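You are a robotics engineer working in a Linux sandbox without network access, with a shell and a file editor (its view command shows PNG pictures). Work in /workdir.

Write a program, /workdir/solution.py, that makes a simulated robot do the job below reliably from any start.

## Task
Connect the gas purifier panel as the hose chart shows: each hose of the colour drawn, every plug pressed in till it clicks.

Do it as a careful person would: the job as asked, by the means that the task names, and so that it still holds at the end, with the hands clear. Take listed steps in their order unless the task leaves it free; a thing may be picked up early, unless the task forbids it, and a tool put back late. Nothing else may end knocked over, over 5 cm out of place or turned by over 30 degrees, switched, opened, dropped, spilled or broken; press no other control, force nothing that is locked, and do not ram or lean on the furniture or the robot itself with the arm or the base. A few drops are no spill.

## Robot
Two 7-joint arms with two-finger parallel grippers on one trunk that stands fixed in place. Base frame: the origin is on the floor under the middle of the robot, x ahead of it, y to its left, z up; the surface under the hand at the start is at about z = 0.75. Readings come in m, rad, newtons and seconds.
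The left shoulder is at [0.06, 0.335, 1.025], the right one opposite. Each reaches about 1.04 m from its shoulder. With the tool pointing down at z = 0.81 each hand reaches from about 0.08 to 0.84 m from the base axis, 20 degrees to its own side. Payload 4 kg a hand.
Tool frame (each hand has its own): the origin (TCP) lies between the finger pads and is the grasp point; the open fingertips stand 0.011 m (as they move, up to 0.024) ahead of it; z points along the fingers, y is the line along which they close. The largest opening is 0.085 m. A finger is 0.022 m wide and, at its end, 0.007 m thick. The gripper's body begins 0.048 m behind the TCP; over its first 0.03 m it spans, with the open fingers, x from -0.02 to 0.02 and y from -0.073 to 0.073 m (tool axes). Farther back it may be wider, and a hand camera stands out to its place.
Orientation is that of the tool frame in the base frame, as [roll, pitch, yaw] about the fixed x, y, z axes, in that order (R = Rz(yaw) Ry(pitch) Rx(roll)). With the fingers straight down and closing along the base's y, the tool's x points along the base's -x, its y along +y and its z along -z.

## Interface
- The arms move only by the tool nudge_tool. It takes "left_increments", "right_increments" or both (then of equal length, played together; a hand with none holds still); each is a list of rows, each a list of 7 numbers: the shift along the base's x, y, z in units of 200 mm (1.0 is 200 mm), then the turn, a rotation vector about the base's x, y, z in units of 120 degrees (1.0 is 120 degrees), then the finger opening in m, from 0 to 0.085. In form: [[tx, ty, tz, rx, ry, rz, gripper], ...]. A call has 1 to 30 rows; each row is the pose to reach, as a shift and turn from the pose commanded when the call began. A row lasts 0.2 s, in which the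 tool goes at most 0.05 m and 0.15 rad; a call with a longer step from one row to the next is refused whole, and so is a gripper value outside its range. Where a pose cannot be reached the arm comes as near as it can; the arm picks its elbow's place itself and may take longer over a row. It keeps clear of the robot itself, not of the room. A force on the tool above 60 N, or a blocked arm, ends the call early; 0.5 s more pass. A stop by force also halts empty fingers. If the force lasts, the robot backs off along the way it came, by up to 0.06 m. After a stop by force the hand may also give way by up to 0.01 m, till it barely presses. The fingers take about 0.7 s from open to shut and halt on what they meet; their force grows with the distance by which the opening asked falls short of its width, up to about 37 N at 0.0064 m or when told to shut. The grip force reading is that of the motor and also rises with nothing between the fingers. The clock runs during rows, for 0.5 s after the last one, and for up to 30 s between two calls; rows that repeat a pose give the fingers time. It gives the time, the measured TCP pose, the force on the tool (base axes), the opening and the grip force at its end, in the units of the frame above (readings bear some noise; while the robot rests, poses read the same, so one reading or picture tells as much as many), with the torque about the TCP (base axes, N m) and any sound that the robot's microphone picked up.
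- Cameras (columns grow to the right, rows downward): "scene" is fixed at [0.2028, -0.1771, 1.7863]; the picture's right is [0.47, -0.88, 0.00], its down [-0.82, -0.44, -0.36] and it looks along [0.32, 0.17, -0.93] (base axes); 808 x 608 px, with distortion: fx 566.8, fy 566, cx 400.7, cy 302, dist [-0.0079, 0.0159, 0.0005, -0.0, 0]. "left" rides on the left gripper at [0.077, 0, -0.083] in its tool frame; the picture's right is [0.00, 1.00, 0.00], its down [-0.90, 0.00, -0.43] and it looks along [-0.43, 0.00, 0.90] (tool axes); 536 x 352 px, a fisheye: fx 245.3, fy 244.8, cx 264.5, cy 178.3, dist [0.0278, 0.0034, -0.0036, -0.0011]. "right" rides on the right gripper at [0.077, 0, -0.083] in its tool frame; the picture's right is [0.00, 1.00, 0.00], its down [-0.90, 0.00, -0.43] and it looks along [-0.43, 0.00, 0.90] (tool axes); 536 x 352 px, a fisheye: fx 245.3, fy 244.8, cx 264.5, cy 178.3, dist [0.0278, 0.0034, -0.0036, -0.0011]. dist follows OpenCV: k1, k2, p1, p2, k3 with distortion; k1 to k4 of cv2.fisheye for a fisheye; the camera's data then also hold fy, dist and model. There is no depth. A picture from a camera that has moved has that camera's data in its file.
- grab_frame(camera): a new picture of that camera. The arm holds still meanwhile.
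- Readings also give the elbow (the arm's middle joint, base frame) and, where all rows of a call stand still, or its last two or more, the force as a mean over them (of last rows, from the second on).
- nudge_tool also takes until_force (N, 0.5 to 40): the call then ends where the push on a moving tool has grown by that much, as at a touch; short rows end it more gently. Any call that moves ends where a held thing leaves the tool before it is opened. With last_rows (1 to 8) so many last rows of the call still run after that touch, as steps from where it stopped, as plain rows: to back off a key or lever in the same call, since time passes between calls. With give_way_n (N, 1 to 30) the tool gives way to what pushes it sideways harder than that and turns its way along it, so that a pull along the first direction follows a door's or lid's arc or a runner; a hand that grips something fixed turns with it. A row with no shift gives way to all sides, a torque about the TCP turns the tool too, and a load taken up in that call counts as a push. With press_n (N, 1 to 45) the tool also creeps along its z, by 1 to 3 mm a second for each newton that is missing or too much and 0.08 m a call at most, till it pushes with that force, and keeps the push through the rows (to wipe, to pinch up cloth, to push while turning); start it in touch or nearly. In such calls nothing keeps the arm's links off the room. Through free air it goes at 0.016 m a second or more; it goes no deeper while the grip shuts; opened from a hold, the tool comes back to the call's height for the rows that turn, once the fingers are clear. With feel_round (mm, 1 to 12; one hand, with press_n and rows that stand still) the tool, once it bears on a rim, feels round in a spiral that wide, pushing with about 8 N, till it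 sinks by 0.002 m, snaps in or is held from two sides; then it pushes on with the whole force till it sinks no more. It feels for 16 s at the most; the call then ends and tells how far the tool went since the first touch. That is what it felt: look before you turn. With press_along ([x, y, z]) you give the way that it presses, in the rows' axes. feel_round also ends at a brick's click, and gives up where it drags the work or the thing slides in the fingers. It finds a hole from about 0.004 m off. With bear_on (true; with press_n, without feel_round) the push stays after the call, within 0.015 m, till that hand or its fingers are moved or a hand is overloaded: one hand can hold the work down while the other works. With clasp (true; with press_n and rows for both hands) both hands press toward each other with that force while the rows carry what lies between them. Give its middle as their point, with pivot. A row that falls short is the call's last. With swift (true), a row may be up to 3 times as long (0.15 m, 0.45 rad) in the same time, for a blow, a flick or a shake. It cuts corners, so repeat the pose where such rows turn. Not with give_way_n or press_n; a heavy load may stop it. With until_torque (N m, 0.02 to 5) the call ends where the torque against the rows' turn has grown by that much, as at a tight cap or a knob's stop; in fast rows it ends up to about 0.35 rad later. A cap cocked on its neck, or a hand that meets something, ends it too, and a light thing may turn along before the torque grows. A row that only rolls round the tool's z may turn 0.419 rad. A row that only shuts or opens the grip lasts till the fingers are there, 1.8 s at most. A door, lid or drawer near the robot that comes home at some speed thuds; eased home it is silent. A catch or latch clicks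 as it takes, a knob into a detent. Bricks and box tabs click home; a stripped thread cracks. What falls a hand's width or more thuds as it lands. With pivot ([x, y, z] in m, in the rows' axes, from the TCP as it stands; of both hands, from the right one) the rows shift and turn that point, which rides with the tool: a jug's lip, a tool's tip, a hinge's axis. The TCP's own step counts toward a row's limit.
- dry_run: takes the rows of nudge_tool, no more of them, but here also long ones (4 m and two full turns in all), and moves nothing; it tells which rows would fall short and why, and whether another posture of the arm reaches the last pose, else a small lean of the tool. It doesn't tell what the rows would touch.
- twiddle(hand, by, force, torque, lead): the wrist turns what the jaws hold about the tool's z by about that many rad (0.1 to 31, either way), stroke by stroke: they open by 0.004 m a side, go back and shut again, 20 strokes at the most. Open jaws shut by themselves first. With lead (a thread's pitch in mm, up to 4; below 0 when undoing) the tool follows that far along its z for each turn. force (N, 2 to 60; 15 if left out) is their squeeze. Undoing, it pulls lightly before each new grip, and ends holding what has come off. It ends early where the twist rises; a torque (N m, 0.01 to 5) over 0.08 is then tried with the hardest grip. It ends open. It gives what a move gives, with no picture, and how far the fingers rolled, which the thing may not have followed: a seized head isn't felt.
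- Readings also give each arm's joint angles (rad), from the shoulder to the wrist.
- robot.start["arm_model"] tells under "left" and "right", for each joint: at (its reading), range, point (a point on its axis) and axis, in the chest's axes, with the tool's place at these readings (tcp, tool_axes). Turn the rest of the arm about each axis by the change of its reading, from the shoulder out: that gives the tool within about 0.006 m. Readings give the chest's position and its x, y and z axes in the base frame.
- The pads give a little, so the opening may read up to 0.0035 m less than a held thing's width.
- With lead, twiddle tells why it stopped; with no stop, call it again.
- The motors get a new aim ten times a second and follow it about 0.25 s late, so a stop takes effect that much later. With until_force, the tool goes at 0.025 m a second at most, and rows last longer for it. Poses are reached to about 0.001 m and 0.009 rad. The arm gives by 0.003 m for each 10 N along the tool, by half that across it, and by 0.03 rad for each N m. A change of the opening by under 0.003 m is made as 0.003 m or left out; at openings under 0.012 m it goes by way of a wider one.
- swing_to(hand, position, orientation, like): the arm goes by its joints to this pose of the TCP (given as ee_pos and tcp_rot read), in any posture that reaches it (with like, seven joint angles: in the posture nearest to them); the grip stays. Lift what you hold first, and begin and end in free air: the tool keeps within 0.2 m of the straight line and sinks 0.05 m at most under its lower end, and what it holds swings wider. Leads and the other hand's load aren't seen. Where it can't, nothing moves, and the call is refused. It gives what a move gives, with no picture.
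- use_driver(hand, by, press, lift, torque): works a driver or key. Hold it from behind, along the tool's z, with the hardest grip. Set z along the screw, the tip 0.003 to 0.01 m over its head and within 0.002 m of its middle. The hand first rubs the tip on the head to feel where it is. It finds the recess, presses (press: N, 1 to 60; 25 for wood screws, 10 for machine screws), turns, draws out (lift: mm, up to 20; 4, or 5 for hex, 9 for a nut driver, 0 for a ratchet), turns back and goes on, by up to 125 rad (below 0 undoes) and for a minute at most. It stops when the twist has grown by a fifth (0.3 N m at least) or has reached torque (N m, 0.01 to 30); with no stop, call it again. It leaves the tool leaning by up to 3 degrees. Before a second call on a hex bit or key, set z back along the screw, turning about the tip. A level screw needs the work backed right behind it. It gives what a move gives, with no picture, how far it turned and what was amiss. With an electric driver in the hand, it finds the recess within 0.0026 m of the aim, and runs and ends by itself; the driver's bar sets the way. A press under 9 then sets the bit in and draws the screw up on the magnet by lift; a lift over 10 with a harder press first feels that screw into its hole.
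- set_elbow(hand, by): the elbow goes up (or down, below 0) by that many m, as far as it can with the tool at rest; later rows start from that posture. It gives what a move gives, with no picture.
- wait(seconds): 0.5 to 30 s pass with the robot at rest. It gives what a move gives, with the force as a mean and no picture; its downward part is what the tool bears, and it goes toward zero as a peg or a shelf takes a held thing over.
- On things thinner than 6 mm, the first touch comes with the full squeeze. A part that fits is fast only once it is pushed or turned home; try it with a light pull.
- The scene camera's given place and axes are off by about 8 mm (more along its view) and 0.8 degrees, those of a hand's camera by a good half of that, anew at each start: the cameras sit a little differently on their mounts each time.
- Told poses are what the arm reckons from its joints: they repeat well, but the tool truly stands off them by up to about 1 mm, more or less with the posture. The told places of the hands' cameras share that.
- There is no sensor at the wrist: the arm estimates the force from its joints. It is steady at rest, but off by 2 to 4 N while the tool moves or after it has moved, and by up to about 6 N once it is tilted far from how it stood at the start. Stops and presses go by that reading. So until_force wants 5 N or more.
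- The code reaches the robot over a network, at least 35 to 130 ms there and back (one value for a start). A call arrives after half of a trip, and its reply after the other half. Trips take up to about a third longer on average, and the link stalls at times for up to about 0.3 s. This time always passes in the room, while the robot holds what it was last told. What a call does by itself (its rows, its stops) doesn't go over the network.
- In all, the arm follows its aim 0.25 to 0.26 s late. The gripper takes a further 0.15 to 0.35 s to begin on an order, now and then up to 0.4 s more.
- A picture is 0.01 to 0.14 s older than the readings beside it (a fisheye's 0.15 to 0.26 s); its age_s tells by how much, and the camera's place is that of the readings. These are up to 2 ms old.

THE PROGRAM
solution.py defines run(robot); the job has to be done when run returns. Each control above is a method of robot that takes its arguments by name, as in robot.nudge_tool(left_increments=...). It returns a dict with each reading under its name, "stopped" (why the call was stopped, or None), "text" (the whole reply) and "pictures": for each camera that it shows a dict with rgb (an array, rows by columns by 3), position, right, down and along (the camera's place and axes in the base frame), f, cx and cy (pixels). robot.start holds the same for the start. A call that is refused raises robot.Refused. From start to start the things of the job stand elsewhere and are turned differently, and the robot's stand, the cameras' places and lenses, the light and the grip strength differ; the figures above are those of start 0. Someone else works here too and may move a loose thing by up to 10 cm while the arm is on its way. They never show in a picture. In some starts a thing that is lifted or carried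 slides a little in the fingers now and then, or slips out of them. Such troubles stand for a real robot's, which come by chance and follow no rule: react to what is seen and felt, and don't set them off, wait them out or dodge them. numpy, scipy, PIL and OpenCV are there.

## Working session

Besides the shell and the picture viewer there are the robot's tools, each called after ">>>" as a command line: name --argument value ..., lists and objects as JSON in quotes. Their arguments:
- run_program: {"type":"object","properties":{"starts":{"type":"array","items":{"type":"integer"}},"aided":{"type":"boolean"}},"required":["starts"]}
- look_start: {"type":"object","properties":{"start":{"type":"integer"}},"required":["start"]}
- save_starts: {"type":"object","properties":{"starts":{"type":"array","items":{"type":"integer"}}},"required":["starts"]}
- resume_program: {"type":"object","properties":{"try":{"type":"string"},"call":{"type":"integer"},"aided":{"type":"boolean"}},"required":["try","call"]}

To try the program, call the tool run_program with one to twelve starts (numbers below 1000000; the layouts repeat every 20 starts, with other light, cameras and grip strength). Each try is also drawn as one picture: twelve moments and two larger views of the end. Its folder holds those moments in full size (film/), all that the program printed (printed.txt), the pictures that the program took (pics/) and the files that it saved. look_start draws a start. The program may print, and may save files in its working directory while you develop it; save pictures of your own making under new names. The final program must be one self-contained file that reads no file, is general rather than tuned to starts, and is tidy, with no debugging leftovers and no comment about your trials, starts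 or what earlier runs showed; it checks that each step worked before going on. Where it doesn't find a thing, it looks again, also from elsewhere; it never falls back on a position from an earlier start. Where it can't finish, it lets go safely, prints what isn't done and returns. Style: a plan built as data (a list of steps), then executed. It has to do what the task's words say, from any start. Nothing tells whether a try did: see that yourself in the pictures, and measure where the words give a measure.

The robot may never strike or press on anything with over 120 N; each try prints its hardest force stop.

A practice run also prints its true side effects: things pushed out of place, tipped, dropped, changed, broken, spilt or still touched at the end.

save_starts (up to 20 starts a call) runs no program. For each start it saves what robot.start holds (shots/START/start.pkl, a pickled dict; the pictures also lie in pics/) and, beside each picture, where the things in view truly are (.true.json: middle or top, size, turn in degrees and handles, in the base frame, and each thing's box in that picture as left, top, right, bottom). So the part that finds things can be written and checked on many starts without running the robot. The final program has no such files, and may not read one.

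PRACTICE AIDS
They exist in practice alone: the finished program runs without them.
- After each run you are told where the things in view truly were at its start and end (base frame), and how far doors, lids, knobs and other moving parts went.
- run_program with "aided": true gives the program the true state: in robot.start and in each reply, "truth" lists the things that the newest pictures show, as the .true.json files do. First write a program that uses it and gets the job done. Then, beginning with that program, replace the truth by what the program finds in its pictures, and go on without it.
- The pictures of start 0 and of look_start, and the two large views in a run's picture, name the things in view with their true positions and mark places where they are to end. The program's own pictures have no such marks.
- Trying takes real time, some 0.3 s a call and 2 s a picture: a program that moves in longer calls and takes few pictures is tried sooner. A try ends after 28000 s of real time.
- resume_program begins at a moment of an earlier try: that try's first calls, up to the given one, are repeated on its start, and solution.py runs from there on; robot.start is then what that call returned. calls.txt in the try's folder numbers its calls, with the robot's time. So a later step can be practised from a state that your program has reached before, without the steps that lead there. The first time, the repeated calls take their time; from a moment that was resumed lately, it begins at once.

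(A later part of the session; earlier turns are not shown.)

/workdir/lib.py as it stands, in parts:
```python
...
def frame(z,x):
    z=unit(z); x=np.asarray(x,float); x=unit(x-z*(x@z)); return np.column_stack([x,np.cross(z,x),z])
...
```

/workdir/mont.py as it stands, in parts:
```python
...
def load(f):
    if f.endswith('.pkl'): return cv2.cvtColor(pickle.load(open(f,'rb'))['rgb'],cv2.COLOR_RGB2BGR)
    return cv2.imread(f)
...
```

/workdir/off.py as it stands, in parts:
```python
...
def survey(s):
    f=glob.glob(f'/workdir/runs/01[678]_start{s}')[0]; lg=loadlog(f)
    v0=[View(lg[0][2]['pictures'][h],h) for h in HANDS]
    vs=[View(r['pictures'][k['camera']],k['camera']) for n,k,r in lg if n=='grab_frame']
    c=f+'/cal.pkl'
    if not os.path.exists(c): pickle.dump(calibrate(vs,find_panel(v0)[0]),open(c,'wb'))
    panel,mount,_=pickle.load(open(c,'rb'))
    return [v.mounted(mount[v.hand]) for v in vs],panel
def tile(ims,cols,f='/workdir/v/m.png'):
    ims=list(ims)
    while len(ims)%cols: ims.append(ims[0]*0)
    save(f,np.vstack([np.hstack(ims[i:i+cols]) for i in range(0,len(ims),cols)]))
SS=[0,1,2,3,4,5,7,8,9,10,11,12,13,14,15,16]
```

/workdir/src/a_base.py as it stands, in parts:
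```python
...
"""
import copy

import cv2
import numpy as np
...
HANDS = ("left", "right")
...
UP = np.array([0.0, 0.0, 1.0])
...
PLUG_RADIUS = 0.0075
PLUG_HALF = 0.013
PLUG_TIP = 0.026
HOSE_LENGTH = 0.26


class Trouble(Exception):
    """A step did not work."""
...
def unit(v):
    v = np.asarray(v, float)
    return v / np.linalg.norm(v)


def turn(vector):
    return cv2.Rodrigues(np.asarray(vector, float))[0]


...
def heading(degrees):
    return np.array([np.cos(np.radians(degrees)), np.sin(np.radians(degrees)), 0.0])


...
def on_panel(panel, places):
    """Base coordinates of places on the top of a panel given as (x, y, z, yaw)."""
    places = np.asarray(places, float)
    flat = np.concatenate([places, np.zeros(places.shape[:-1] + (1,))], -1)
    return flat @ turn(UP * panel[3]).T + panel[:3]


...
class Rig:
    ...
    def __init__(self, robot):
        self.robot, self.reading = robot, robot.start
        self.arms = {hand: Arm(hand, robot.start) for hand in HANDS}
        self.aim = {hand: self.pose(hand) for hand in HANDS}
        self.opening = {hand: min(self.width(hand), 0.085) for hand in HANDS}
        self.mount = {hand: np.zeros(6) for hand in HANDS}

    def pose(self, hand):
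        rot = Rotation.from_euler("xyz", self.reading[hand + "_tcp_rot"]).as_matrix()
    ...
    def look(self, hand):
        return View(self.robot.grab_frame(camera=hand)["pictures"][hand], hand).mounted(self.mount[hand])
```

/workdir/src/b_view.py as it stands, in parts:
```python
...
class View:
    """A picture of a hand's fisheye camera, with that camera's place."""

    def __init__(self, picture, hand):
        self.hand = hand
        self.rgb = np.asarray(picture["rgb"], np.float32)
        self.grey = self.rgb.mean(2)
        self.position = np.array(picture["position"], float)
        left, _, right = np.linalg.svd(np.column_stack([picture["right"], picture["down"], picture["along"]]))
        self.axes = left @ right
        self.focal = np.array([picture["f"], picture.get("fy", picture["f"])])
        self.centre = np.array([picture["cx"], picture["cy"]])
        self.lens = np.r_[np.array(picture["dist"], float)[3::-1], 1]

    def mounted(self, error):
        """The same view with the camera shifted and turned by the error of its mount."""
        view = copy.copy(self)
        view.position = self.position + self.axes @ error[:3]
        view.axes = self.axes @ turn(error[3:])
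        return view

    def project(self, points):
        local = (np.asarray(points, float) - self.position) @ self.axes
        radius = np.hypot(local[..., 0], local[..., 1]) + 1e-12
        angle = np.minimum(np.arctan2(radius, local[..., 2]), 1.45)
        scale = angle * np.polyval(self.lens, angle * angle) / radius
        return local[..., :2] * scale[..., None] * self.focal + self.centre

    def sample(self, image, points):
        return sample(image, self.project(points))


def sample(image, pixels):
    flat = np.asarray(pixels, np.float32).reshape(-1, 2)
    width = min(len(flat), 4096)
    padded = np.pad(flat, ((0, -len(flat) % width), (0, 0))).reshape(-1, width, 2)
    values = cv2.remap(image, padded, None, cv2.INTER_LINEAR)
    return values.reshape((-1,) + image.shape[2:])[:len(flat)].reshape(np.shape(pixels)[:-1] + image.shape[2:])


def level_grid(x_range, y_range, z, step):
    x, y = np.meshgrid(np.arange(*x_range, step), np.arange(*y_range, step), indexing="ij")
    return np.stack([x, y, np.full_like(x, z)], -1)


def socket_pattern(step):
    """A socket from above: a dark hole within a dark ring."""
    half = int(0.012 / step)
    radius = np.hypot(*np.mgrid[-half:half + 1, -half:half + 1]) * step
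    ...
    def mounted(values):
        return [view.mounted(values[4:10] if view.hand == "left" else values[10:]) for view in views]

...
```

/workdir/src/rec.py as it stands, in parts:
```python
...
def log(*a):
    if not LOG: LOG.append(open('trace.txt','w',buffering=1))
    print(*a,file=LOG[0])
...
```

View /workdir/v/m.png

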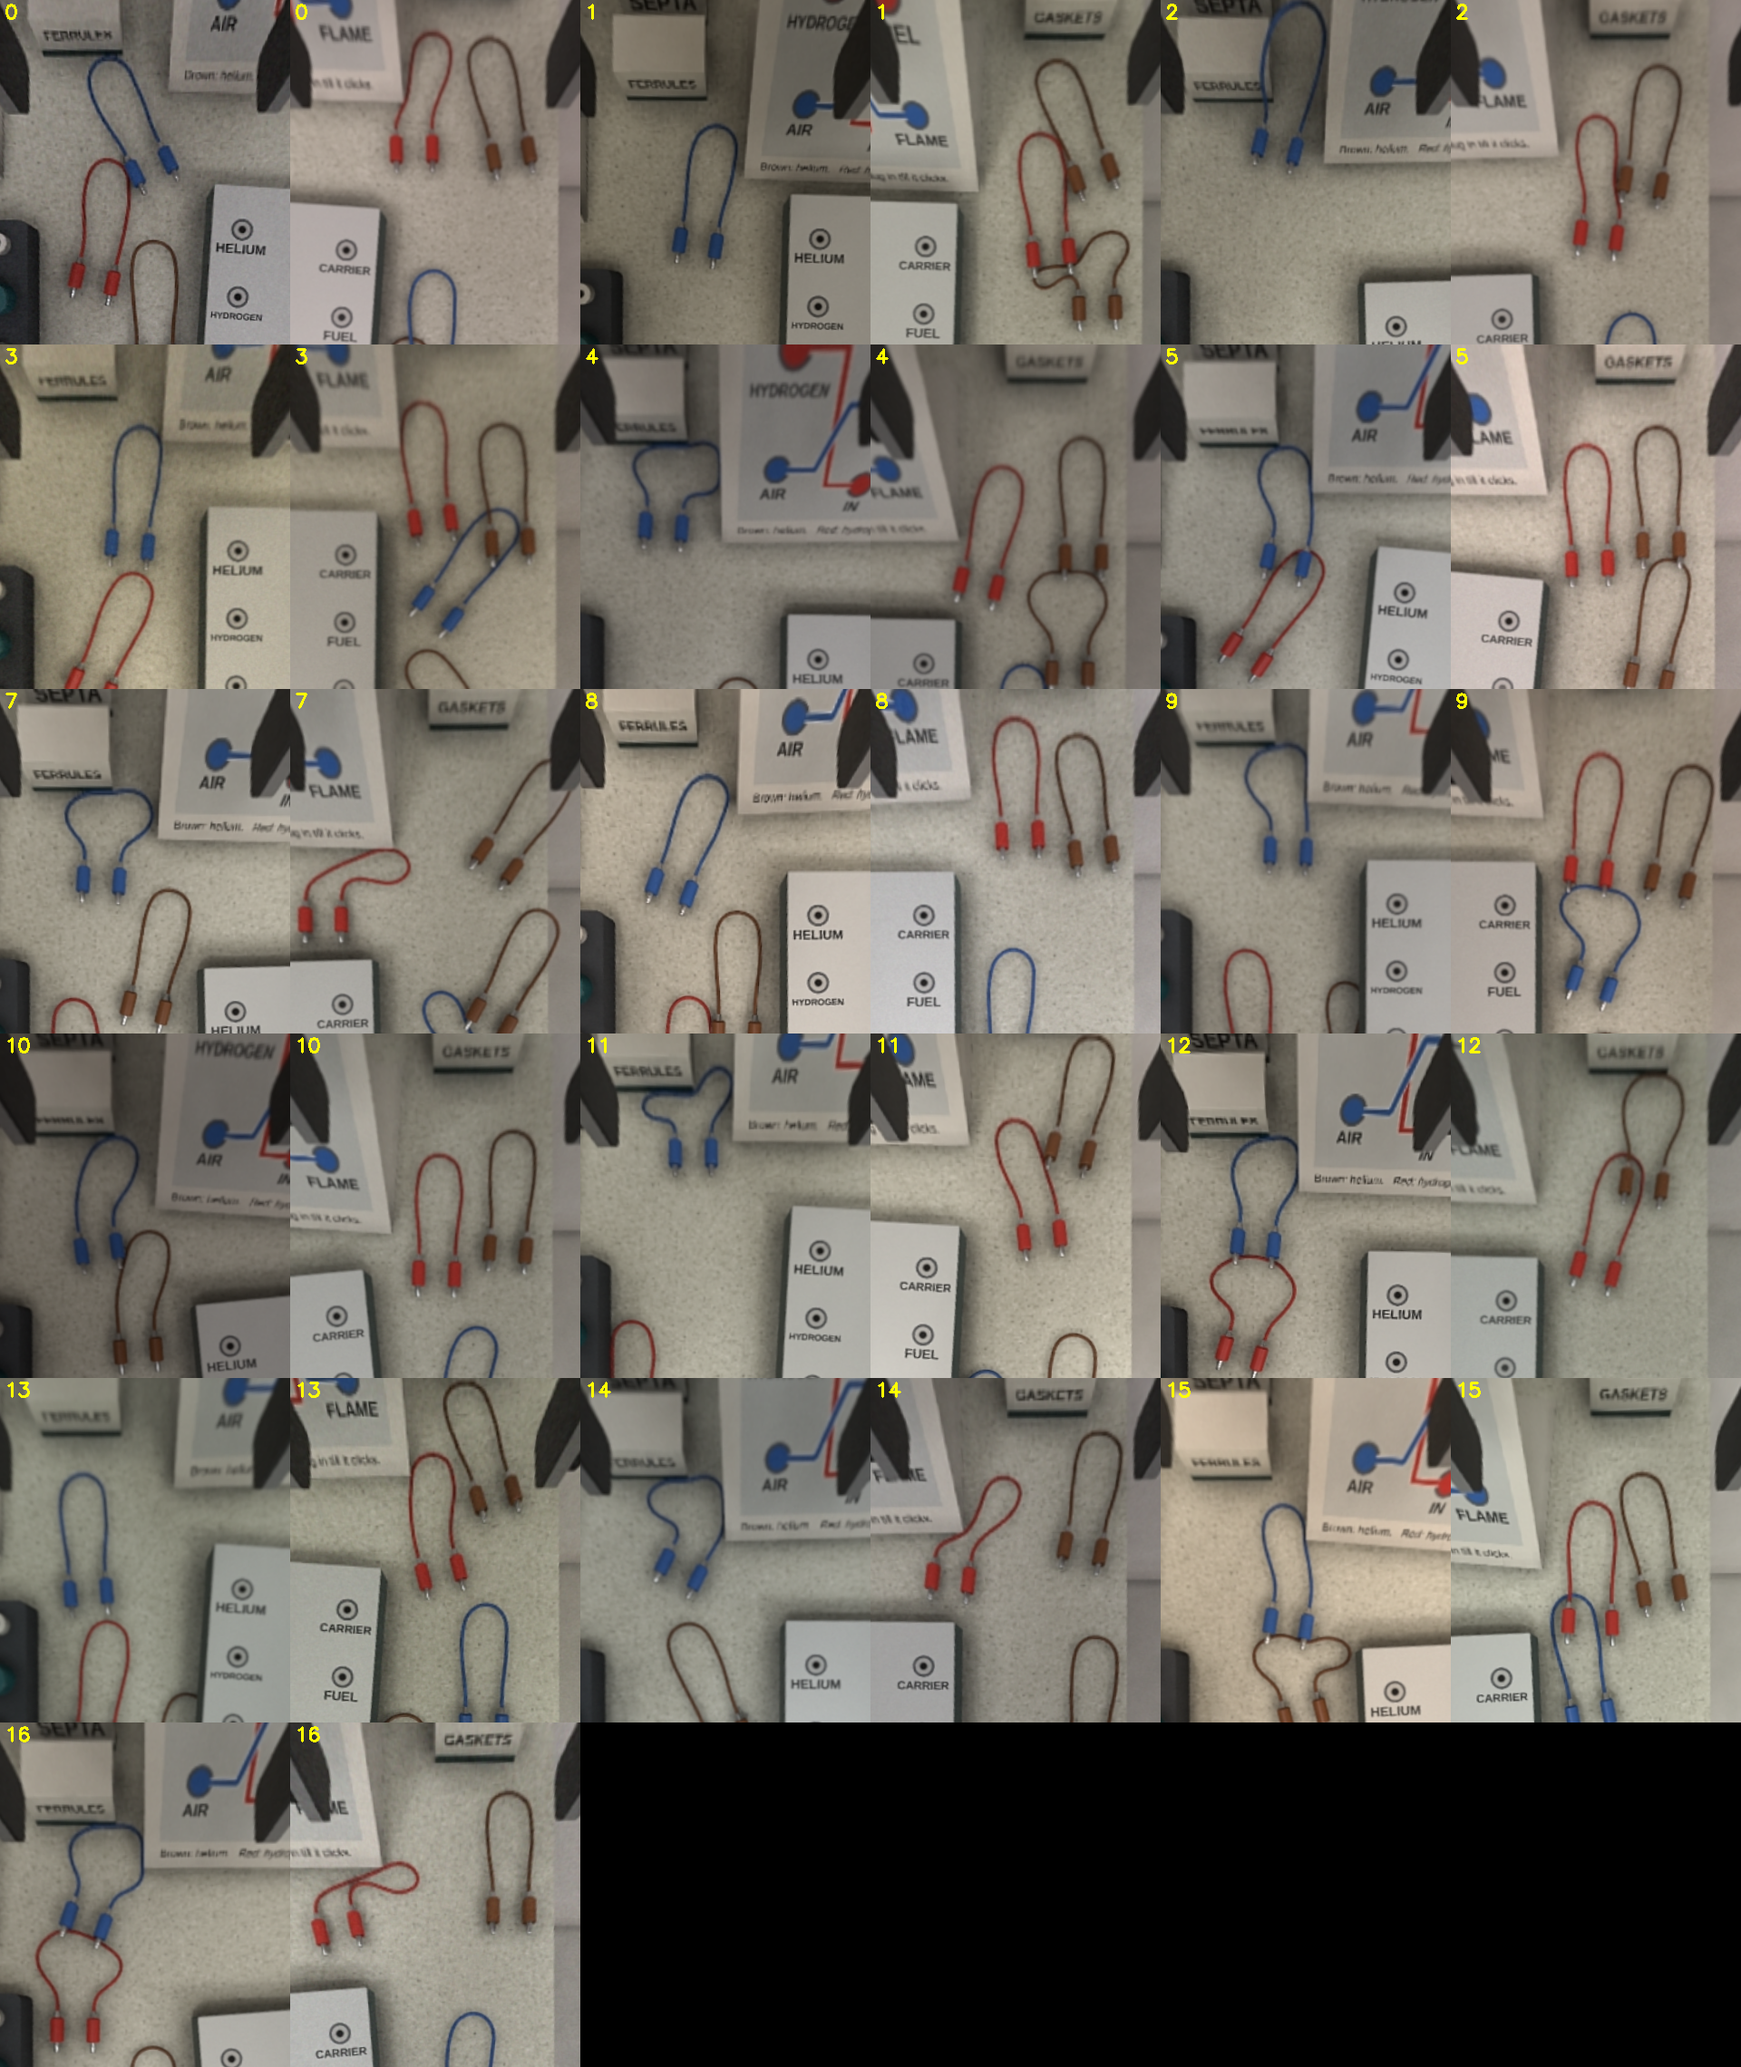

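```bash
cd /workdir; cat > t.py <<'E'
from off import *
import json
def truth(s):
    T={}
    for f in glob.glob(f'shots/{s}/pics/*.true.json'):
        for t in json.load(open(f))['things']:
            if 'plug' in t['name']: T[tuple(t['centre'])]=t
    return list(T.values())
for s in SS:
    vs,panel=survey(s)
    for h in HANDS:
        pts=on_panel(panel,[(a,b*sg) for a in(-0.095,-0.04,0.02,0.095) for b in (0.11,0.172) for sg in(1,-1)])
        c=np.concatenate([v.sample(v.rgb,pts) for v in vs if v.hand==h]); c=c[c.min(1)>80]; w=np.median(c/c[:,1:2],0)
        out={}
        for t in truth(s):
            for v in vs[:4]:
                if v.hand==h and np.linalg.norm(np.array(t['centre'])-v.position)<0.36 and v.project(t['centre'])[1]<200:
                    x=v.sample(v.rgb,np.array([t['centre']])+[0.003,0,0.004])[0]/w; out.setdefault(t['name'].split()[0],[]).append(x)
        v=[v for v in vs if v.hand==h][0]; tb=np.median(v.sample(v.rgb,level_grid((0.33,0.38),(-0.05,0.05),0.75,0.005)).reshape(-1,3),0)/w
        print(s,h,w.round(2),np.median(c[:,1]).round(),'table',(tb/tb[0]).round(2),{k:(np.median(x,0).round().tolist(),np.median(np.array(x)[:,1:]/np.array(x)[:,:1],0).astype(float).round(2).tolist()) for k,x in out.items()})
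E
python3 t.py
```

```text
0 left [1.02 1.   1.  ] 154.0 table [1.   0.99 0.93] {'brown': ([96.0, 67.0, 52.0], [0.69, 0.53]), 'red': ([119.0, 35.0, 33.0], [0.3, 0.28])}
0 right [1.05 1.   0.98] 168.0 table [1.   0.99 0.94] {'brown': ([87.0, 54.0, 35.0], [nan, nan]), 'red': ([147.0, 44.0, 40.0], [0.3, 0.27])}
1 left [1.03 1.   0.92] 131.0 table [1.   0.99 0.94] {'brown': ([94.0, 61.0, 41.0], [0.64, 0.44]), 'red': ([135.0, 49.0, 46.0], [nan, nan])}
1 right [1.01 1.   0.94] 156.0 table [1.   0.99 0.94] {'brown': ([92.0, 58.0, 39.0], [0.64, 0.43]), 'red': ([140.0, 43.0, 40.0], [0.31, 0.28])}
2 left [1.02 1.   0.95] 147.0 table [1.   0.99 0.94] {'brown': ([120.0, 83.0, 63.0], [0.69, 0.53]), 'red': ([143.0, 48.0, 44.0], [nan, nan])}
2 right [1.04 1.   0.97] 149.0 table [1.   0.99 0.94] {'brown': ([92.0, 59.0, 42.0], [0.64, 0.46]), 'red': ([140.0, 43.0, 39.0], [0.31, 0.28])}
3 left [1.04 1.   0.89] 160.0 table [1.   0.99 0.93] {'brown': ([50.0, 30.0, 19.0], [nan, nan]), 'red': ([158.0, 64.0, 61.0], [0.41, 0.39])}
3 right [1.04 1.   0.93] 154.0 table [1.   0.98 0.93] {'brown': ([83.0, 52.0, 33.0], [nan, nan]), 'red': ([129.0, 39.0, 35.0], [0.3, 0.27])}
4 left [1.02 1.   0.99] 131.0 table [1.   0.99 0.94] {'brown': ([42.0, 27.0, 18.0], [nan, nan]), 'red': ([126.0, 45.0, 42.0], [0.35, 0.34])}
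4 right [1.02 1.   0.98] 139.0 table [1.   0.99 0.94] {'brown': ([78.0, 50.0, 34.0], [0.65, 0.44]), 'red': ([125.0, 37.0, 33.0], [0.3, 0.27])}
5 left [1.01 1.   0.99] 170.0 table [1.   0.99 0.93] {'brown': ([116.0, 76.0, 55.0], [0.65, 0.47]), 'red': ([122.0, 39.0, 35.0], [0.32, 0.29])}
5 right [1.06 1.   0.97] 187.0 table [1.   0.99 0.94] {'brown': ([112.0, 73.0, 52.0], [0.66, 0.47]), 'red': ([172.0, 56.0, 50.0], [0.33, 0.29])}
7 left [1.02 1.   0.97] 178.0 table [1.   0.99 0.93] {'brown': ([108.0, 73.0, 55.0], [0.68, 0.51]), 'red': ([78.0, 25.0, 23.0], [nan, nan])}
7 right [1.01 1.   0.96] 149.0 table [1.   0.99 0.94] {'brown': ([88.0, 55.0, 37.0], [0.63, 0.42]), 'red': ([148.0, 46.0, 42.0], [0.31, 0.28])}
8 left [1.04 1.   0.95] 192.0 table [1.   0.99 0.94] {'brown': ([118.0, 83.0, 65.0], [0.7, 0.55]), 'red': ([96.0, 32.0, 29.0], [nan, nan])}
8 right [1.01 1.   1.  ] 178.0 table [1.   0.99 0.94] {'brown': ([101.0, 65.0, 44.0], [nan, nan]), 'red': ([157.0, 48.0, 43.0], [0.31, 0.27])}
9 left [1.02 1.   0.97] 157.0 table [1.   0.99 0.93] {'brown': ([46.0, 29.0, 19.0], [nan, nan]), 'red': ([71.0, 22.0, 19.0], [nan, nan])}
9 right [1.05 1.   0.95] 155.0 table [1.   0.99 0.94] {'brown': ([91.0, 57.0, 37.0], [nan, nan]), 'red': ([150.0, 45.0, 40.0], [0.3, 0.27])}
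10 left [1.03 1.   0.97] 121.0 table [1.   0.99 0.93] {'brown': ([66.0, 43.0, 30.0], [0.64, 0.46]), 'red': ([109.0, 39.0, 37.0], [0.35, 0.33])}
10 right [1.   1.   0.97] 150.0 table [1.   0.99 0.94] {'brown': ([83.0, 51.0, 34.0], [nan, nan]), 'red': ([140.0, 42.0, 38.0], [0.3, 0.27])}
11 left [1.01 1.   0.96] 160.0 table [1.   0.99 0.93] {'brown': ([53.0, 34.0, 23.0], [nan, nan]), 'red': ([0.0, 0.0, 0.0], [nan, nan])}
11 right [1.02 1.   0.96] 160.0 table [1.   0.99 0.93] {'brown': ([47.0, 29.0, 19.0], [nan, nan]), 'red': ([155.0, 49.0, 44.0], [0.32, 0.28])}
12 left [1.02 1.   0.96] 169.0 table [1.   0.99 0.94] {'brown': ([61.0, 39.0, 27.0], [nan, nan]), 'red': ([147.0, 54.0, 50.0], [0.37, 0.34])}
12 right [0.98 1.   0.96] 170.0 table [1.   0.99 0.94] {'brown': ([104.0, 67.0, 44.0], [0.64, 0.42]), 'red': ([146.0, 45.0, 40.0], [0.31, 0.28])}
13 left [0.98 1.   0.96] 157.0 table [1.   0.99 0.93] {'brown': ([54.0, 35.0, 23.0], [nan, nan]), 'red': ([141.0, 49.0, 45.0], [0.43, 0.42])}
13 right [0.99 1.   0.94] 153.0 table [1.   0.99 0.94] {'brown': ([51.0, 33.0, 22.0], [nan, nan]), 'red': ([140.0, 44.0, 40.0], [0.32, 0.29])}
14 left [0.98 1.   0.99] 158.0 table [1.   0.99 0.94] {'brown': ([104.0, 71.0, 54.0], [0.67, 0.51]), 'red': ([150.0, 49.0, 44.0], [0.33, 0.3])}
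14 right [1.01 1.   0.99] 159.0 table [1.   0.99 0.94] {'brown': ([88.0, 59.0, 43.0], [0.67, 0.49]), 'red': ([144.0, 45.0, 41.0], [0.31, 0.28])}
15 left [1.06 1.   0.92] 203.0 table [1.   0.99 0.93] {'brown': ([113.0, 74.0, 53.0], [0.66, 0.47]), 'red': ([172.0, 62.0, 58.0], [nan, nan])}
15 right [0.99 1.   0.96] 197.0 table [1.   0.99 0.94] {'brown': ([130.0, 85.0, 60.0], [0.65, 0.46]), 'red': ([169.0, 55.0, 50.0], [0.32, 0.29])}
16 left [1.01 1.   0.96] 175.0 table [1.   0.99 0.93] {'brown': ([55.0, 34.0, 23.0], [nan, nan]), 'red': ([142.0, 50.0, 47.0], [0.36, 0.33])}
16 right [1.   1.   0.98] 171.0 table [1.   0.99 0.94] {'brown': ([100.0, 64.0, 42.0], [nan, nan]), 'red': ([163.0, 51.0, 46.0], [0.32, 0.28])}/workdir/t.py:20: RuntimeWarning: invalid value encountered in divide
  print(s,h,w.round(2),np.median(c[:,1]).round(),'table',(tb/tb[0]).round(2),{k:(np.median(x,0).round().tolist(),np.median(np.array(x)[:,1:]/np.array(x)[:,:1],0).astype(float).round(2).tolist()) for k,x in out.items()})
```

```bash
cd /workdir; python3 - <<'E'
s=open('src/b_view.py').read()
s=s.replace('''    def __init__(self, picture, hand):
        self.hand = hand
        self.rgb = np.asarray(picture["rgb"], np.float32)
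''','''    def __init__(self, picture, hand, white=1.0):
        self.hand = hand
        self.rgb = (np.asarray(picture["rgb"]) / white).astype(np.float32)
''')
s=s.replace('''    def sample(self, image, points):
        return sample(image, self.project(points))
''','''    def sample(self, image, points):
        return sample(image, self.project(points))

    def pixels_per_metre(self, points):
        return self.focal[0] / np.linalg.norm(points - self.position, axis=-1)

    def chroma(self, colour):
        """How far each pixel is from grey toward the colour, and how bright it is in that colour."""
        red, green, blue = np.moveaxis(cv2.GaussianBlur(self.rgb, (0, 0), 0.6), 2, 0)
        strong, middle, weak = (blue, green, red) if colour == "blue" else (red, green, blue)
        low, high, _ = COLOURS[colour]
        hue = (middle - weak) / np.maximum(strong - weak, 1)
        gate = np.clip(np.minimum(hue - low, high - hue) / 0.08 + 0.5, 0, 1)
        return gate * np.maximum(strong - middle, 0), strong

    def tint(self, colour):
        """1 where the picture has a plug's colour, 0 where it has not."""
        chroma, bright = self.chroma(colour)
        return np.clip(chroma / (bright + 12) / COLOURS[colour][2] * 1.6 - 0.3, 0, 1)
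''')
s+='''
def white_of(views, panel):
    """The colour cast of a camera, from the grey top of the panel."""
    spots = on_panel(panel, [(a, b) for a in np.linspace(-0.1, 0.1, 9) for b in (-0.172, -0.11, 0.11, 0.172)])
    seen = np.concatenate([view.sample(view.rgb, spots) for view in views])
    seen = seen[seen.min(1) > 0.5 * np.percentile(seen, 90)]
    return np.median(seen / seen[:, 1:2], 0)

'''
open('src/b_view.py','w').write(s)
s=open('src/a_base.py').read()
s=s.replace('''HOSE_LENGTH = 0.26
''','''HOSE_LENGTH = 0.26
# Each colour's least and greatest hue, and its saturation.
COLOURS = {"brown": (0.21, 0.56, 0.31), "red": (-0.2, 0.21, 0.6), "blue": (0.15, 0.62, 0.38)}
''')
s=s.replace('''        self.mount = {hand: np.zeros(6) for hand in HANDS}
''','''        self.mount = {hand: np.zeros(6) for hand in HANDS}
        self.white = {hand: np.ones(3) for hand in HANDS}
''')
s=s.replace('''        return View(self.robot.grab_frame(camera=hand)["pictures"][hand], hand).mounted(self.mount[hand])''','''        picture = self.robot.grab_frame(camera=hand)["pictures"][hand]
        return View(picture, hand, self.white[hand]).mounted(self.mount[hand])''')
s=s.replace("import copy\n","import copy\nfrom collections import namedtuple\n")
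open('src/a_base.py','w').write(s)
E
cat > src/c_plug.py <<'E'

# ---------------------------------------------------------------- plugs

Plug = namedtuple("Plug", "place axis match")


def outline(view, place, axis):
    """Points of a plug's coloured outline in a view, and the outline's outward normals in the picture."""
    sight = view.position - place
    along = sight @ axis
    facing = sight - along * axis
    edge = np.arccos(min(PLUG_RADIUS / np.linalg.norm(facing), 0.9))
    u, v = unit(facing), np.cross(axis, unit(facing))
    points, tangents = [], []
    for sign in (1, -1):
        for level in np.linspace(-0.8, 0.8, 12) * PLUG_HALF:
            points.append(level * axis + PLUG_RADIUS * (u * np.cos(edge) + v * sign * np.sin(edge)))
            tangents.append(axis)
        face_seen = sign * along > PLUG_HALF
        spread = np.linspace(-0.65, 0.65, 12)
        for angle in np.pi + spread[abs(spread) > 0.35] * (np.pi - edge) if face_seen else spread * edge:
            points.append(sign * PLUG_HALF * axis + PLUG_RADIUS * (u * np.cos(angle) + v * np.sin(angle)))
            tangents.append(v * np.cos(angle) - u * np.sin(angle))
    points = place + np.array(points)
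    pixels = view.project(points)
    normals = (view.project(points + 1e-4 * np.array(tangents)) - pixels)[:, ::-1] * [1, -1]
    normals /= np.linalg.norm(normals, axis=1, keepdims=True) + 1e-12
    return points, pixels, normals * np.sign(np.sum(normals * (pixels - view.project(place)), 1))[:, None]


def edge_offsets(chroma, pixels, normals, reach):
    """How far along each normal the colour ends, in pixels, and how sharply."""
    steps = np.arange(-reach - 1, reach + 1.01, 0.25)
    profile = sample(chroma, pixels[:, None] + steps[:, None] * normals[:, None])
    fall, steps = profile[:, :-6] - profile[:, 6:], steps[3:-3]
    peak = (fall * np.exp(-0.5 * (steps / reach) ** 2)).argmax(1)
    weight = np.maximum(fall, 0) ** 2 * (abs(steps - steps[peak][:, None]) <= 1) + 1e-9
    return (weight * steps).sum(1) / weight.sum(1), fall[np.arange(len(fall)), peak]


def fit_plug(views, colour, place, axis, slack, frame=np.eye(3)):
    """Fit a plug to its outline in some views. Slack is how far it may shift (m) and turn (rad) in the frame."""
    chromas = [view.chroma(colour)[0] for view in views]
    total, slack = np.zeros(6), np.array(slack)
    for reach in (0.005, 0.004, 0.003, 0.002, 0.002, 0.0015, 0.0015, 0.0015):
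        rows, targets, matches = [np.diag(1 / slack)], [-total / slack], []
        for view, chroma in zip(views, chromas):
            points, pixels, normals = outline(view, place, axis)
            pixel_reach = max(2.0, reach * view.pixels_per_metre(place))
            offsets, sharp = edge_offsets(chroma, pixels, normals, pixel_reach)
            sure = np.clip(sharp / max(0.5 * np.median(sharp), 4), 0, 1)
            weight = sure / np.sqrt(1 + (offsets / (0.35 * pixel_reach)) ** 2) / 0.6
            motions = [np.broadcast_to(e, points.shape) for e in frame.T] + [np.cross(e, points - place) for e in frame.T]
            slopes = [np.sum((view.project(points + 1e-4 * motion) - pixels) * normals, 1) / 1e-4 for motion in motions]
            rows.append(np.transpose(slopes) * weight[:, None])
            targets.append(offsets * weight)
            matches.append(np.mean((sure > 0.6) & (abs(offsets) < 1.2)))
        change = np.linalg.lstsq(np.vstack(rows), np.concatenate(targets), rcond=None)[0]
        total += change
        place, axis = place + frame @ change[:3], turn(frame @ change[3:]) @ axis
    return Plug(place, axis, np.array(matches))


def lying_plugs(view, colour, z, radius):
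    """The plugs of a colour that lie flat at about a height, in front of a camera that looks down."""
    step = 0.001
    x, y = view.position[:2] + view.axes[:2, 2] * (view.position[2] - z)
    grid = level_grid((x - radius, x + radius), (y - radius, y + radius), z, step)
    tint = view.sample(view.tint(colour), grid)
    offsets = np.moveaxis(np.mgrid[-20:21, -20:21], 0, 2) * step
    yaws, scores = np.arange(-90, 90, 15), []
    for yaw in yaws:
        along, across = abs(offsets @ heading(yaw)[:2]), abs(offsets @ heading(yaw + 90)[:2])
        body = (along < PLUG_HALF - 0.001) & (across < PLUG_RADIUS - 0.001)
        margin = (along < PLUG_HALF + 0.006) & (across < PLUG_RADIUS + 0.006)
        margin &= (along > PLUG_HALF + 0.002) | (across > PLUG_RADIUS + 0.002)
        scores.append(cv2.filter2D(tint, -1, body / body.sum() - margin / margin.sum()))
    best = np.max(scores, 0)
    plugs = []
    for i, j in np.argwhere((best > 0.5) & (best == cv2.dilate(best, np.ones((15, 15))))):
        axis = heading(yaws[np.argmax([score[i, j] for score in scores])])
        plug = fit_plug([view], colour, grid[i, j], axis, [0.005, 0.005, 0.0003, 0.01, 0.01, 0.3])
        if plug.match[0] > 0.6:
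            plugs.append(plug)
    return plugs


def hanging_plug(views, colour, below):
    """The plug that hangs on its hose below a point, from two or more views, or None."""
    step = 0.003
    grid = np.moveaxis(np.mgrid[-0.11:0.11:step, -0.14:0.14:step, -HOSE_LENGTH - 0.05:-0.15:step], 0, 3) + below
    score = np.ones(grid.shape[:3], np.float32)
    for view in views:
        tint = view.tint(colour)
        size = PLUG_RADIUS * view.pixels_per_metre(grid)
        pixels = view.project(grid)
        blob = np.zeros_like(score)
        for radius in 3.5 * 1.3 ** np.arange(7):
            chosen = abs(np.log(size / radius)) <= np.log(1.3) / 2
            if chosen.any():
                spots = cv2.GaussianBlur(tint, (0, 0), 0.6 * radius) - 0.7 * cv2.GaussianBlur(tint, (0, 0), 2 * radius)
                blob[chosen] = sample(spots, pixels[chosen])
        score *= np.maximum(blob, 0)
    plugs = []
    for _ in range(4):
        peak = np.unravel_index(score.argmax(), score.shape)
        if score[peak] < 0.25 ** len(views):
            break
        plugs.append(fit_plug(views, colour, grid[peak], -UP, [0.01] * 3 + [0.3] * 3))
        score[np.linalg.norm(grid - grid[peak], axis=-1) < 0.02] = 0
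    plug = max(plugs, key=lambda plug: plug.match.sum(), default=None)
    return plug if plug is not None and plug.match.min() > 0.45 and plug.match.mean() > 0.6 else None

E
python3 - <<'E'
s=open('off.py').read()
s=s.replace("    return [v.mounted(mount[v.hand]) for v in vs],panel","""    vs=[v.mounted(mount[v.hand]) for v in vs]
    for h in HANDS:
        w=white_of([v for v in vs if v.hand==h],panel)
        for v in vs:
            if v.hand==h: v.rgb=(v.rgb/w).astype(np.float32)
    return vs,panel""")
s+='''
import json
def truth0(s):
    T={}
    for f in glob.glob(f'/workdir/shots/{s}/pics/*.true.json'):
        for t in json.load(open(f))['things']:
            if 'plug' in t['name']: T[tuple(t['centre'])]=t
    return list(T.values())
def crop(v,plugs,half=0.035,n=240):
    c=v.project(plugs[0].place); r=half*v.pixels_per_metre(plugs[0].place); k=n/(2*r)
    M=np.array([[k,0,n/2-k*c[0]],[0,k,n/2-k*c[1]]]); im=cv2.warpAffine(v.rgb,M,(n,n),flags=cv2.INTER_CUBIC); im=np.clip(im*1.3,0,255).astype(np.uint8)
    for pl,col in zip(plugs,((0,255,0),(255,255,0),(255,0,255))):
        px=np.vstack([outline(v,pl.place,pl.axis)[1],v.project(pl.place+pl.axis*PLUG_TIP)])
        for q in px: cv2.circle(im,tuple(np.round((q-c)*k+n/2).astype(int)),1,col,-1)
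    return im
'''
open('off.py','w').write(s)
E
cat > t.py <<'E'
from off import *
err=[];ims=[]
for s in SS:
    vs,panel=survey(s); T=truth0(s); t0=time.time(); out={}
    for v in vs[:4]:
        for c in COLOURS:
            for p in lying_plugs(v,c,0.7575,0.24):
                m=[t for t in T if c in t['name'] and np.linalg.norm(t['centre']-p.place)<0.015]
                if m:
                    a=heading(m[0]['yaw']+90); err.append(np.r_[(p.place-m[0]['centre']-0.003*a)*1000,np.degrees(np.cross(a,p.axis)[2]),p.match])
                L=out.setdefault(c,[])
                if not any(np.linalg.norm(q-p.place)<0.012 for q in L):
                    L.append(p.place)
                    if not m: ims.append(crop(v,[p],n=160))
    print(s,{c:len(l) for c,l in out.items()},round(time.time()-t0,1))
err=np.array(err); print(err.mean(0),err.std(0),abs(err).max(0),err.min(0)); tile(ims,12)
E
python3 t.py
```

```text
0 {'brown': 8, 'red': 4, 'blue': 6} 1.7
1 {'brown': 7, 'red': 8, 'blue': 6} 1.7
2 {'brown': 6, 'red': 8, 'blue': 6} 1.6
3 {'brown': 8, 'red': 4, 'blue': 6} 1.6
4 {'brown': 6, 'red': 9, 'blue': 6} 1.6
5 {'brown': 7, 'red': 5, 'blue': 7} 1.6
7 {'brown': 7, 'red': 6, 'blue': 6} 1.6
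8 {'brown': 8, 'red': 4, 'blue': 6} 1.5
9 {'brown': 8, 'red': 5, 'blue': 5} 1.6
10 {'brown': 7, 'red': 7, 'blue': 5} 1.6
11 {'brown': 8, 'red': 4, 'blue': 6} 1.5
12 {'brown': 6, 'red': 5, 'blue': 4} 1.6
13 {'brown': 8, 'red': 4, 'blue': 6} 1.6
14 {'brown': 6, 'red': 5, 'blue': 5} 1.6
15 {'brown': 6, 'red': 6, 'blue': 4} 1.6
16 {'brown': 7, 'red': 5, 'blue': 5} 1.6
[-1.4166  0.0959  0.4608 -0.5317  0.9822] [1.3543 1.0566 0.1558 5.4903 0.05  ] [ 7.9445  6.6026  0.5581 57.2445  1.    ] [ -4.8639  -2.8705  -0.5418 -57.2445   0.6429]
```

View /workdir/v/m.png

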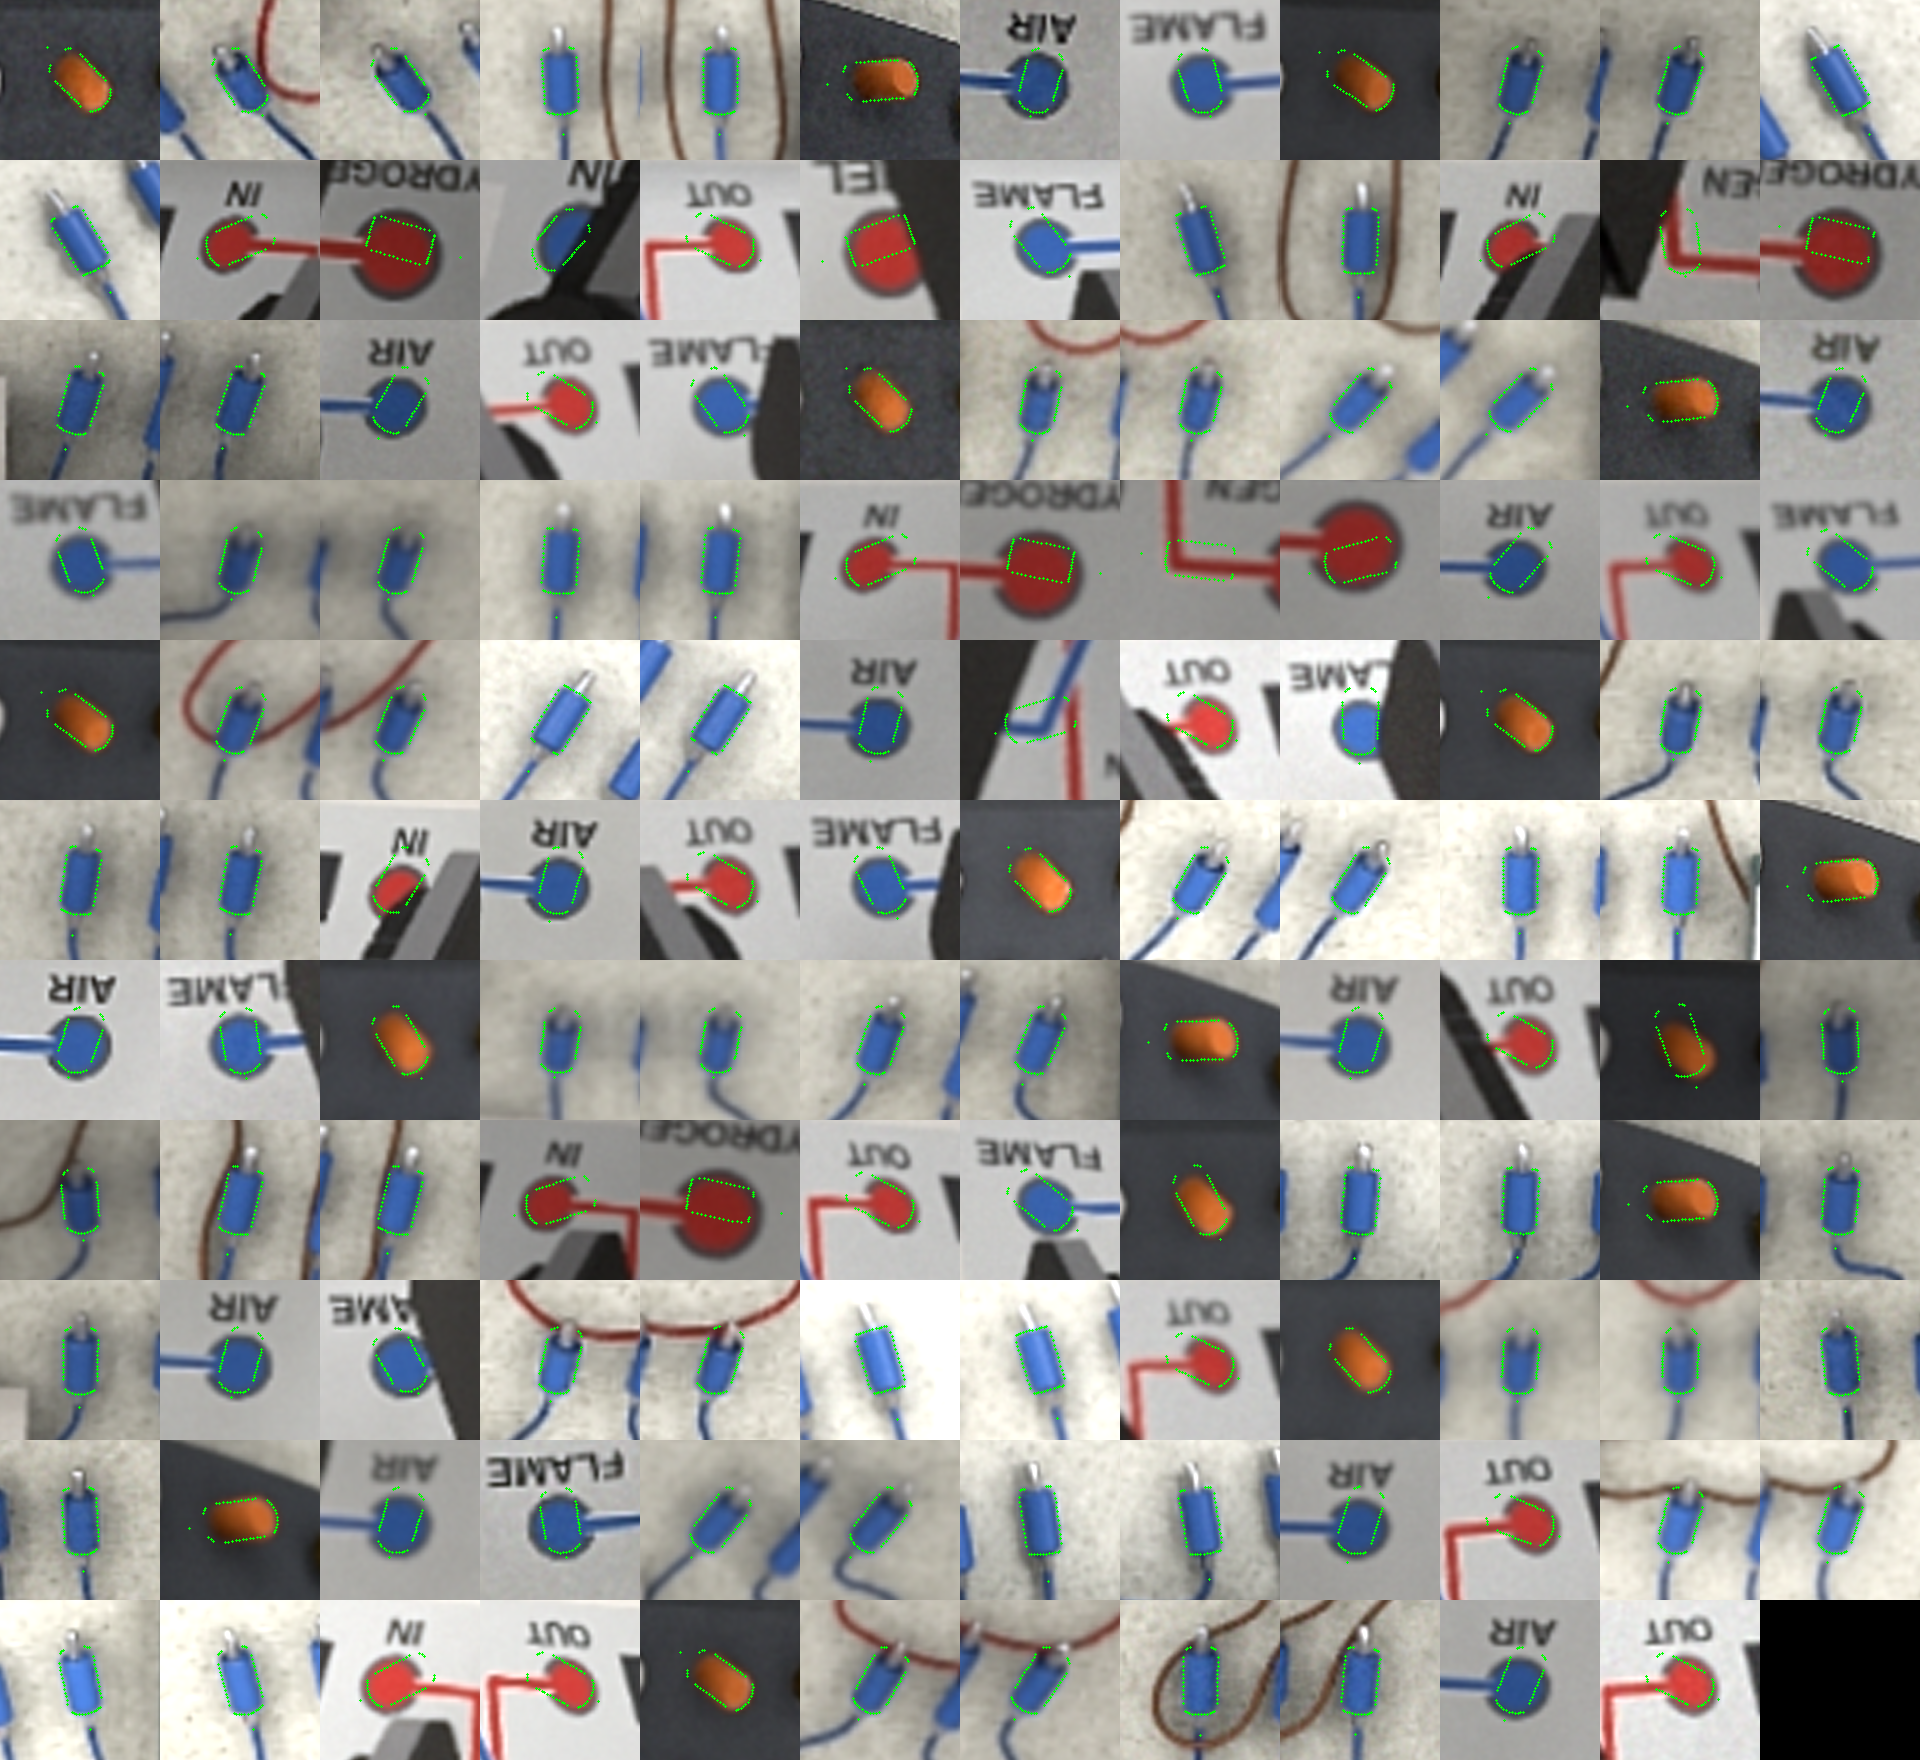

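```bash
cd /workdir; sed -i 's/^PLUG_TIP = 0.026/PLUG_TIP = 0.025/' src/a_base.py; cat > t.py <<'E'
from off import *
v=pickle.load(open('cal6.pkl','rb')); panel=v[:4]; M={'right':v[4:10],'left':v[10:16]}
def V(f,W=None):
    p=pickle.load(open(f,'rb')); h='left' if 'left' in f else 'right'
    o=View(p,h,W[h] if W else 1.0).mounted(M[h]); o.p=p; return o
W={h:white_of([V(f) for f in glob.glob(f'runs/005_start6/*{h}.pkl')],panel) for h in HANDS}; print(W)
def tr(view,pl):
    t=min((t for t in view.p['truth'] if 'plug' in t['name']),key=lambda t:np.linalg.norm(t['centre']-pl.place))
    return ((pl.place+0.002*pl.axis-t['centre'])*1000).round(1),'tilt',np.degrees(np.arccos(-pl.axis[2])).round(1),t['tilt'],'yaw',t['yaw'],np.degrees(np.arctan2(pl.axis[1],pl.axis[0])).round(),pl.match.round(2)
def pose(view):
    s=view.p['state']; return np.array(s[view.hand+'_ee_pos']),Rotation.from_euler('xyz',s[view.hand+'_tcp_rot']).as_matrix()
ims=[]
a,b,c,d=[V(f'runs/008_start6/{n}.pkl',W) for n in('02_left','03_right','04_right','05_right')]
t0=time.time(); pl=hanging_plug([a,b],'brown',pose(a)[0]); print(time.time()-t0,pl,tr(b,pl)); ims+=[crop(a,[pl]),crop(b,[pl])]
pl=fit_plug([a,b,c],'brown',pl.place,pl.axis,[0.005]*3+[0.2]*3); print(tr(c,pl)); ims+=[crop(c,[pl])]
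pl=fit_plug([a,b,c,d],'brown',pl.place,pl.axis,[0.005]*3+[0.2]*3); print(tr(d,pl)); ims+=[crop(d,[pl])]
p,R=pose(d); print(R.T@(pl.place-p),R.T@pl.axis)
for f in ('008_start6/00_left','008_start6/02_left','008_start6/06_right','008_start6/07_left','008_start6/08_left','008_start6/09_right','009_start6/00_left','009_start6/01_right','009_start6/03_left','007_start6/06_left'):
    e=V(f'runs/{f}.pkl',W); p,R=pose(e)
    pl=fit_plug([e],'brown',p+R@[-0.001,0,0.018],R@[np.sin(0.4),0,np.cos(0.4)],[0.01,0.002,0.01,0.02,0.3,0.02],R); x=R.T@pl.axis
    print(f,(R.T@(pl.place-p)*1000).round(1),np.degrees(np.arctan2(x[0],x[2])).round(1),tr(e,pl)); ims.append(crop(e,[pl]))
tile(ims,5)
E
python3 t.py
```

```text
{'left': array([1.0306, 1.    , 0.9284], dtype=float32), 'right': array([0.9776, 1.    , 0.9644], dtype=float32)}
0.1579914093017578 Plug(place=array([0.3998, 0.0263, 0.8733]), axis=array([-0.0973,  0.071 , -0.9927]), match=array([1.    , 0.9048])) (array([-1.4,  1.4,  3.3]), 'tilt', np.float64(6.9), 14, 'yaw', 39.0, np.float64(144.0), array([1. , 0.9]))
(array([-1.3,  1.1,  2. ]), 'tilt', np.float64(15.0), 14, 'yaw', 39.0, np.float64(128.0), array([1.  , 0.93, 0.83]))
(array([-1.1,  1.2,  1.1]), 'tilt', np.float64(15.6), 14, 'yaw', 39.0, np.float64(118.0), array([0.81, 0.76, 0.98, 0.86]))
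[-0.0014  0.0003  0.0181] [0.2116 0.4155 0.8846]
008_start6/00_left [-5.9 -0.9 25.8] 26.0 (array([ 2.6, -7.8, -3.2]), 'tilt', np.float64(4.0), 6, 'yaw', -180.0, np.float64(-74.0), array([0.83]))
008_start6/02_left [-5.  -1.  24.2] 23.8 (array([ 1.9, -6.2, -2.4]), 'tilt', np.float64(6.1), 6, 'yaw', -179.0, np.float64(-68.0), array([0.67]))
008_start6/06_right [-1.   0.8 23.2] 2.7 (array([-1.2,  1.5,  0.3]), 'tilt', np.float64(24.1), 14, 'yaw', 20.0, np.float64(37.0), array([0.9]))
008_start6/07_left [-4.  -1.1 22.6] 25.5 (array([ 1.1, -4.8, -1.5]), 'tilt', np.float64(4.5), 6, 'yaw', -179.0, np.float64(-55.0), array([0.74]))
008_start6/08_left [-1.6 -1.  19.8] 19.4 (array([ 0.2, -1.8,  1. ]), 'tilt', np.float64(10.6), 6, 'yaw', -159.0, np.float64(-38.0), array([0.76]))
008_start6/09_right [-8.3  0.6 32.3] 17.7 (array([ 7.1,  8.3, -4. ]), 'tilt', np.float64(12.3), 14, 'yaw', -2.0, np.float64(50.0), array([0.88]))
009_start6/00_left [-5.2 -1.4 25.3] 21.4 (array([ 6.2, -3. , -3.6]), 'tilt', np.float64(2.5), 0, 'yaw', -135.0, np.float64(-19.0), array([0.6]))
009_start6/01_right [-4.   0.5 26.3] 14.9 (array([1.5, 3.5, 0. ]), 'tilt', np.float64(20.2), 19, 'yaw', 22.0, np.float64(67.0), array([0.81]))
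009_start6/03_left [-5.8 -1.3 26.1] 25.7 (array([ 6.5, -3.6, -3.4]), 'tilt', np.float64(1.5), 0, 'yaw', -135.0, np.float64(159.0), array([0.79]))
007_start6/06_left [-0.9 -1.2 19.2] 9.5 (array([-0.8, -0.4,  0.7]), 'tilt', np.float64(15.0), 4, 'yaw', 180.0, np.float64(-50.0), array([0.83]))
```

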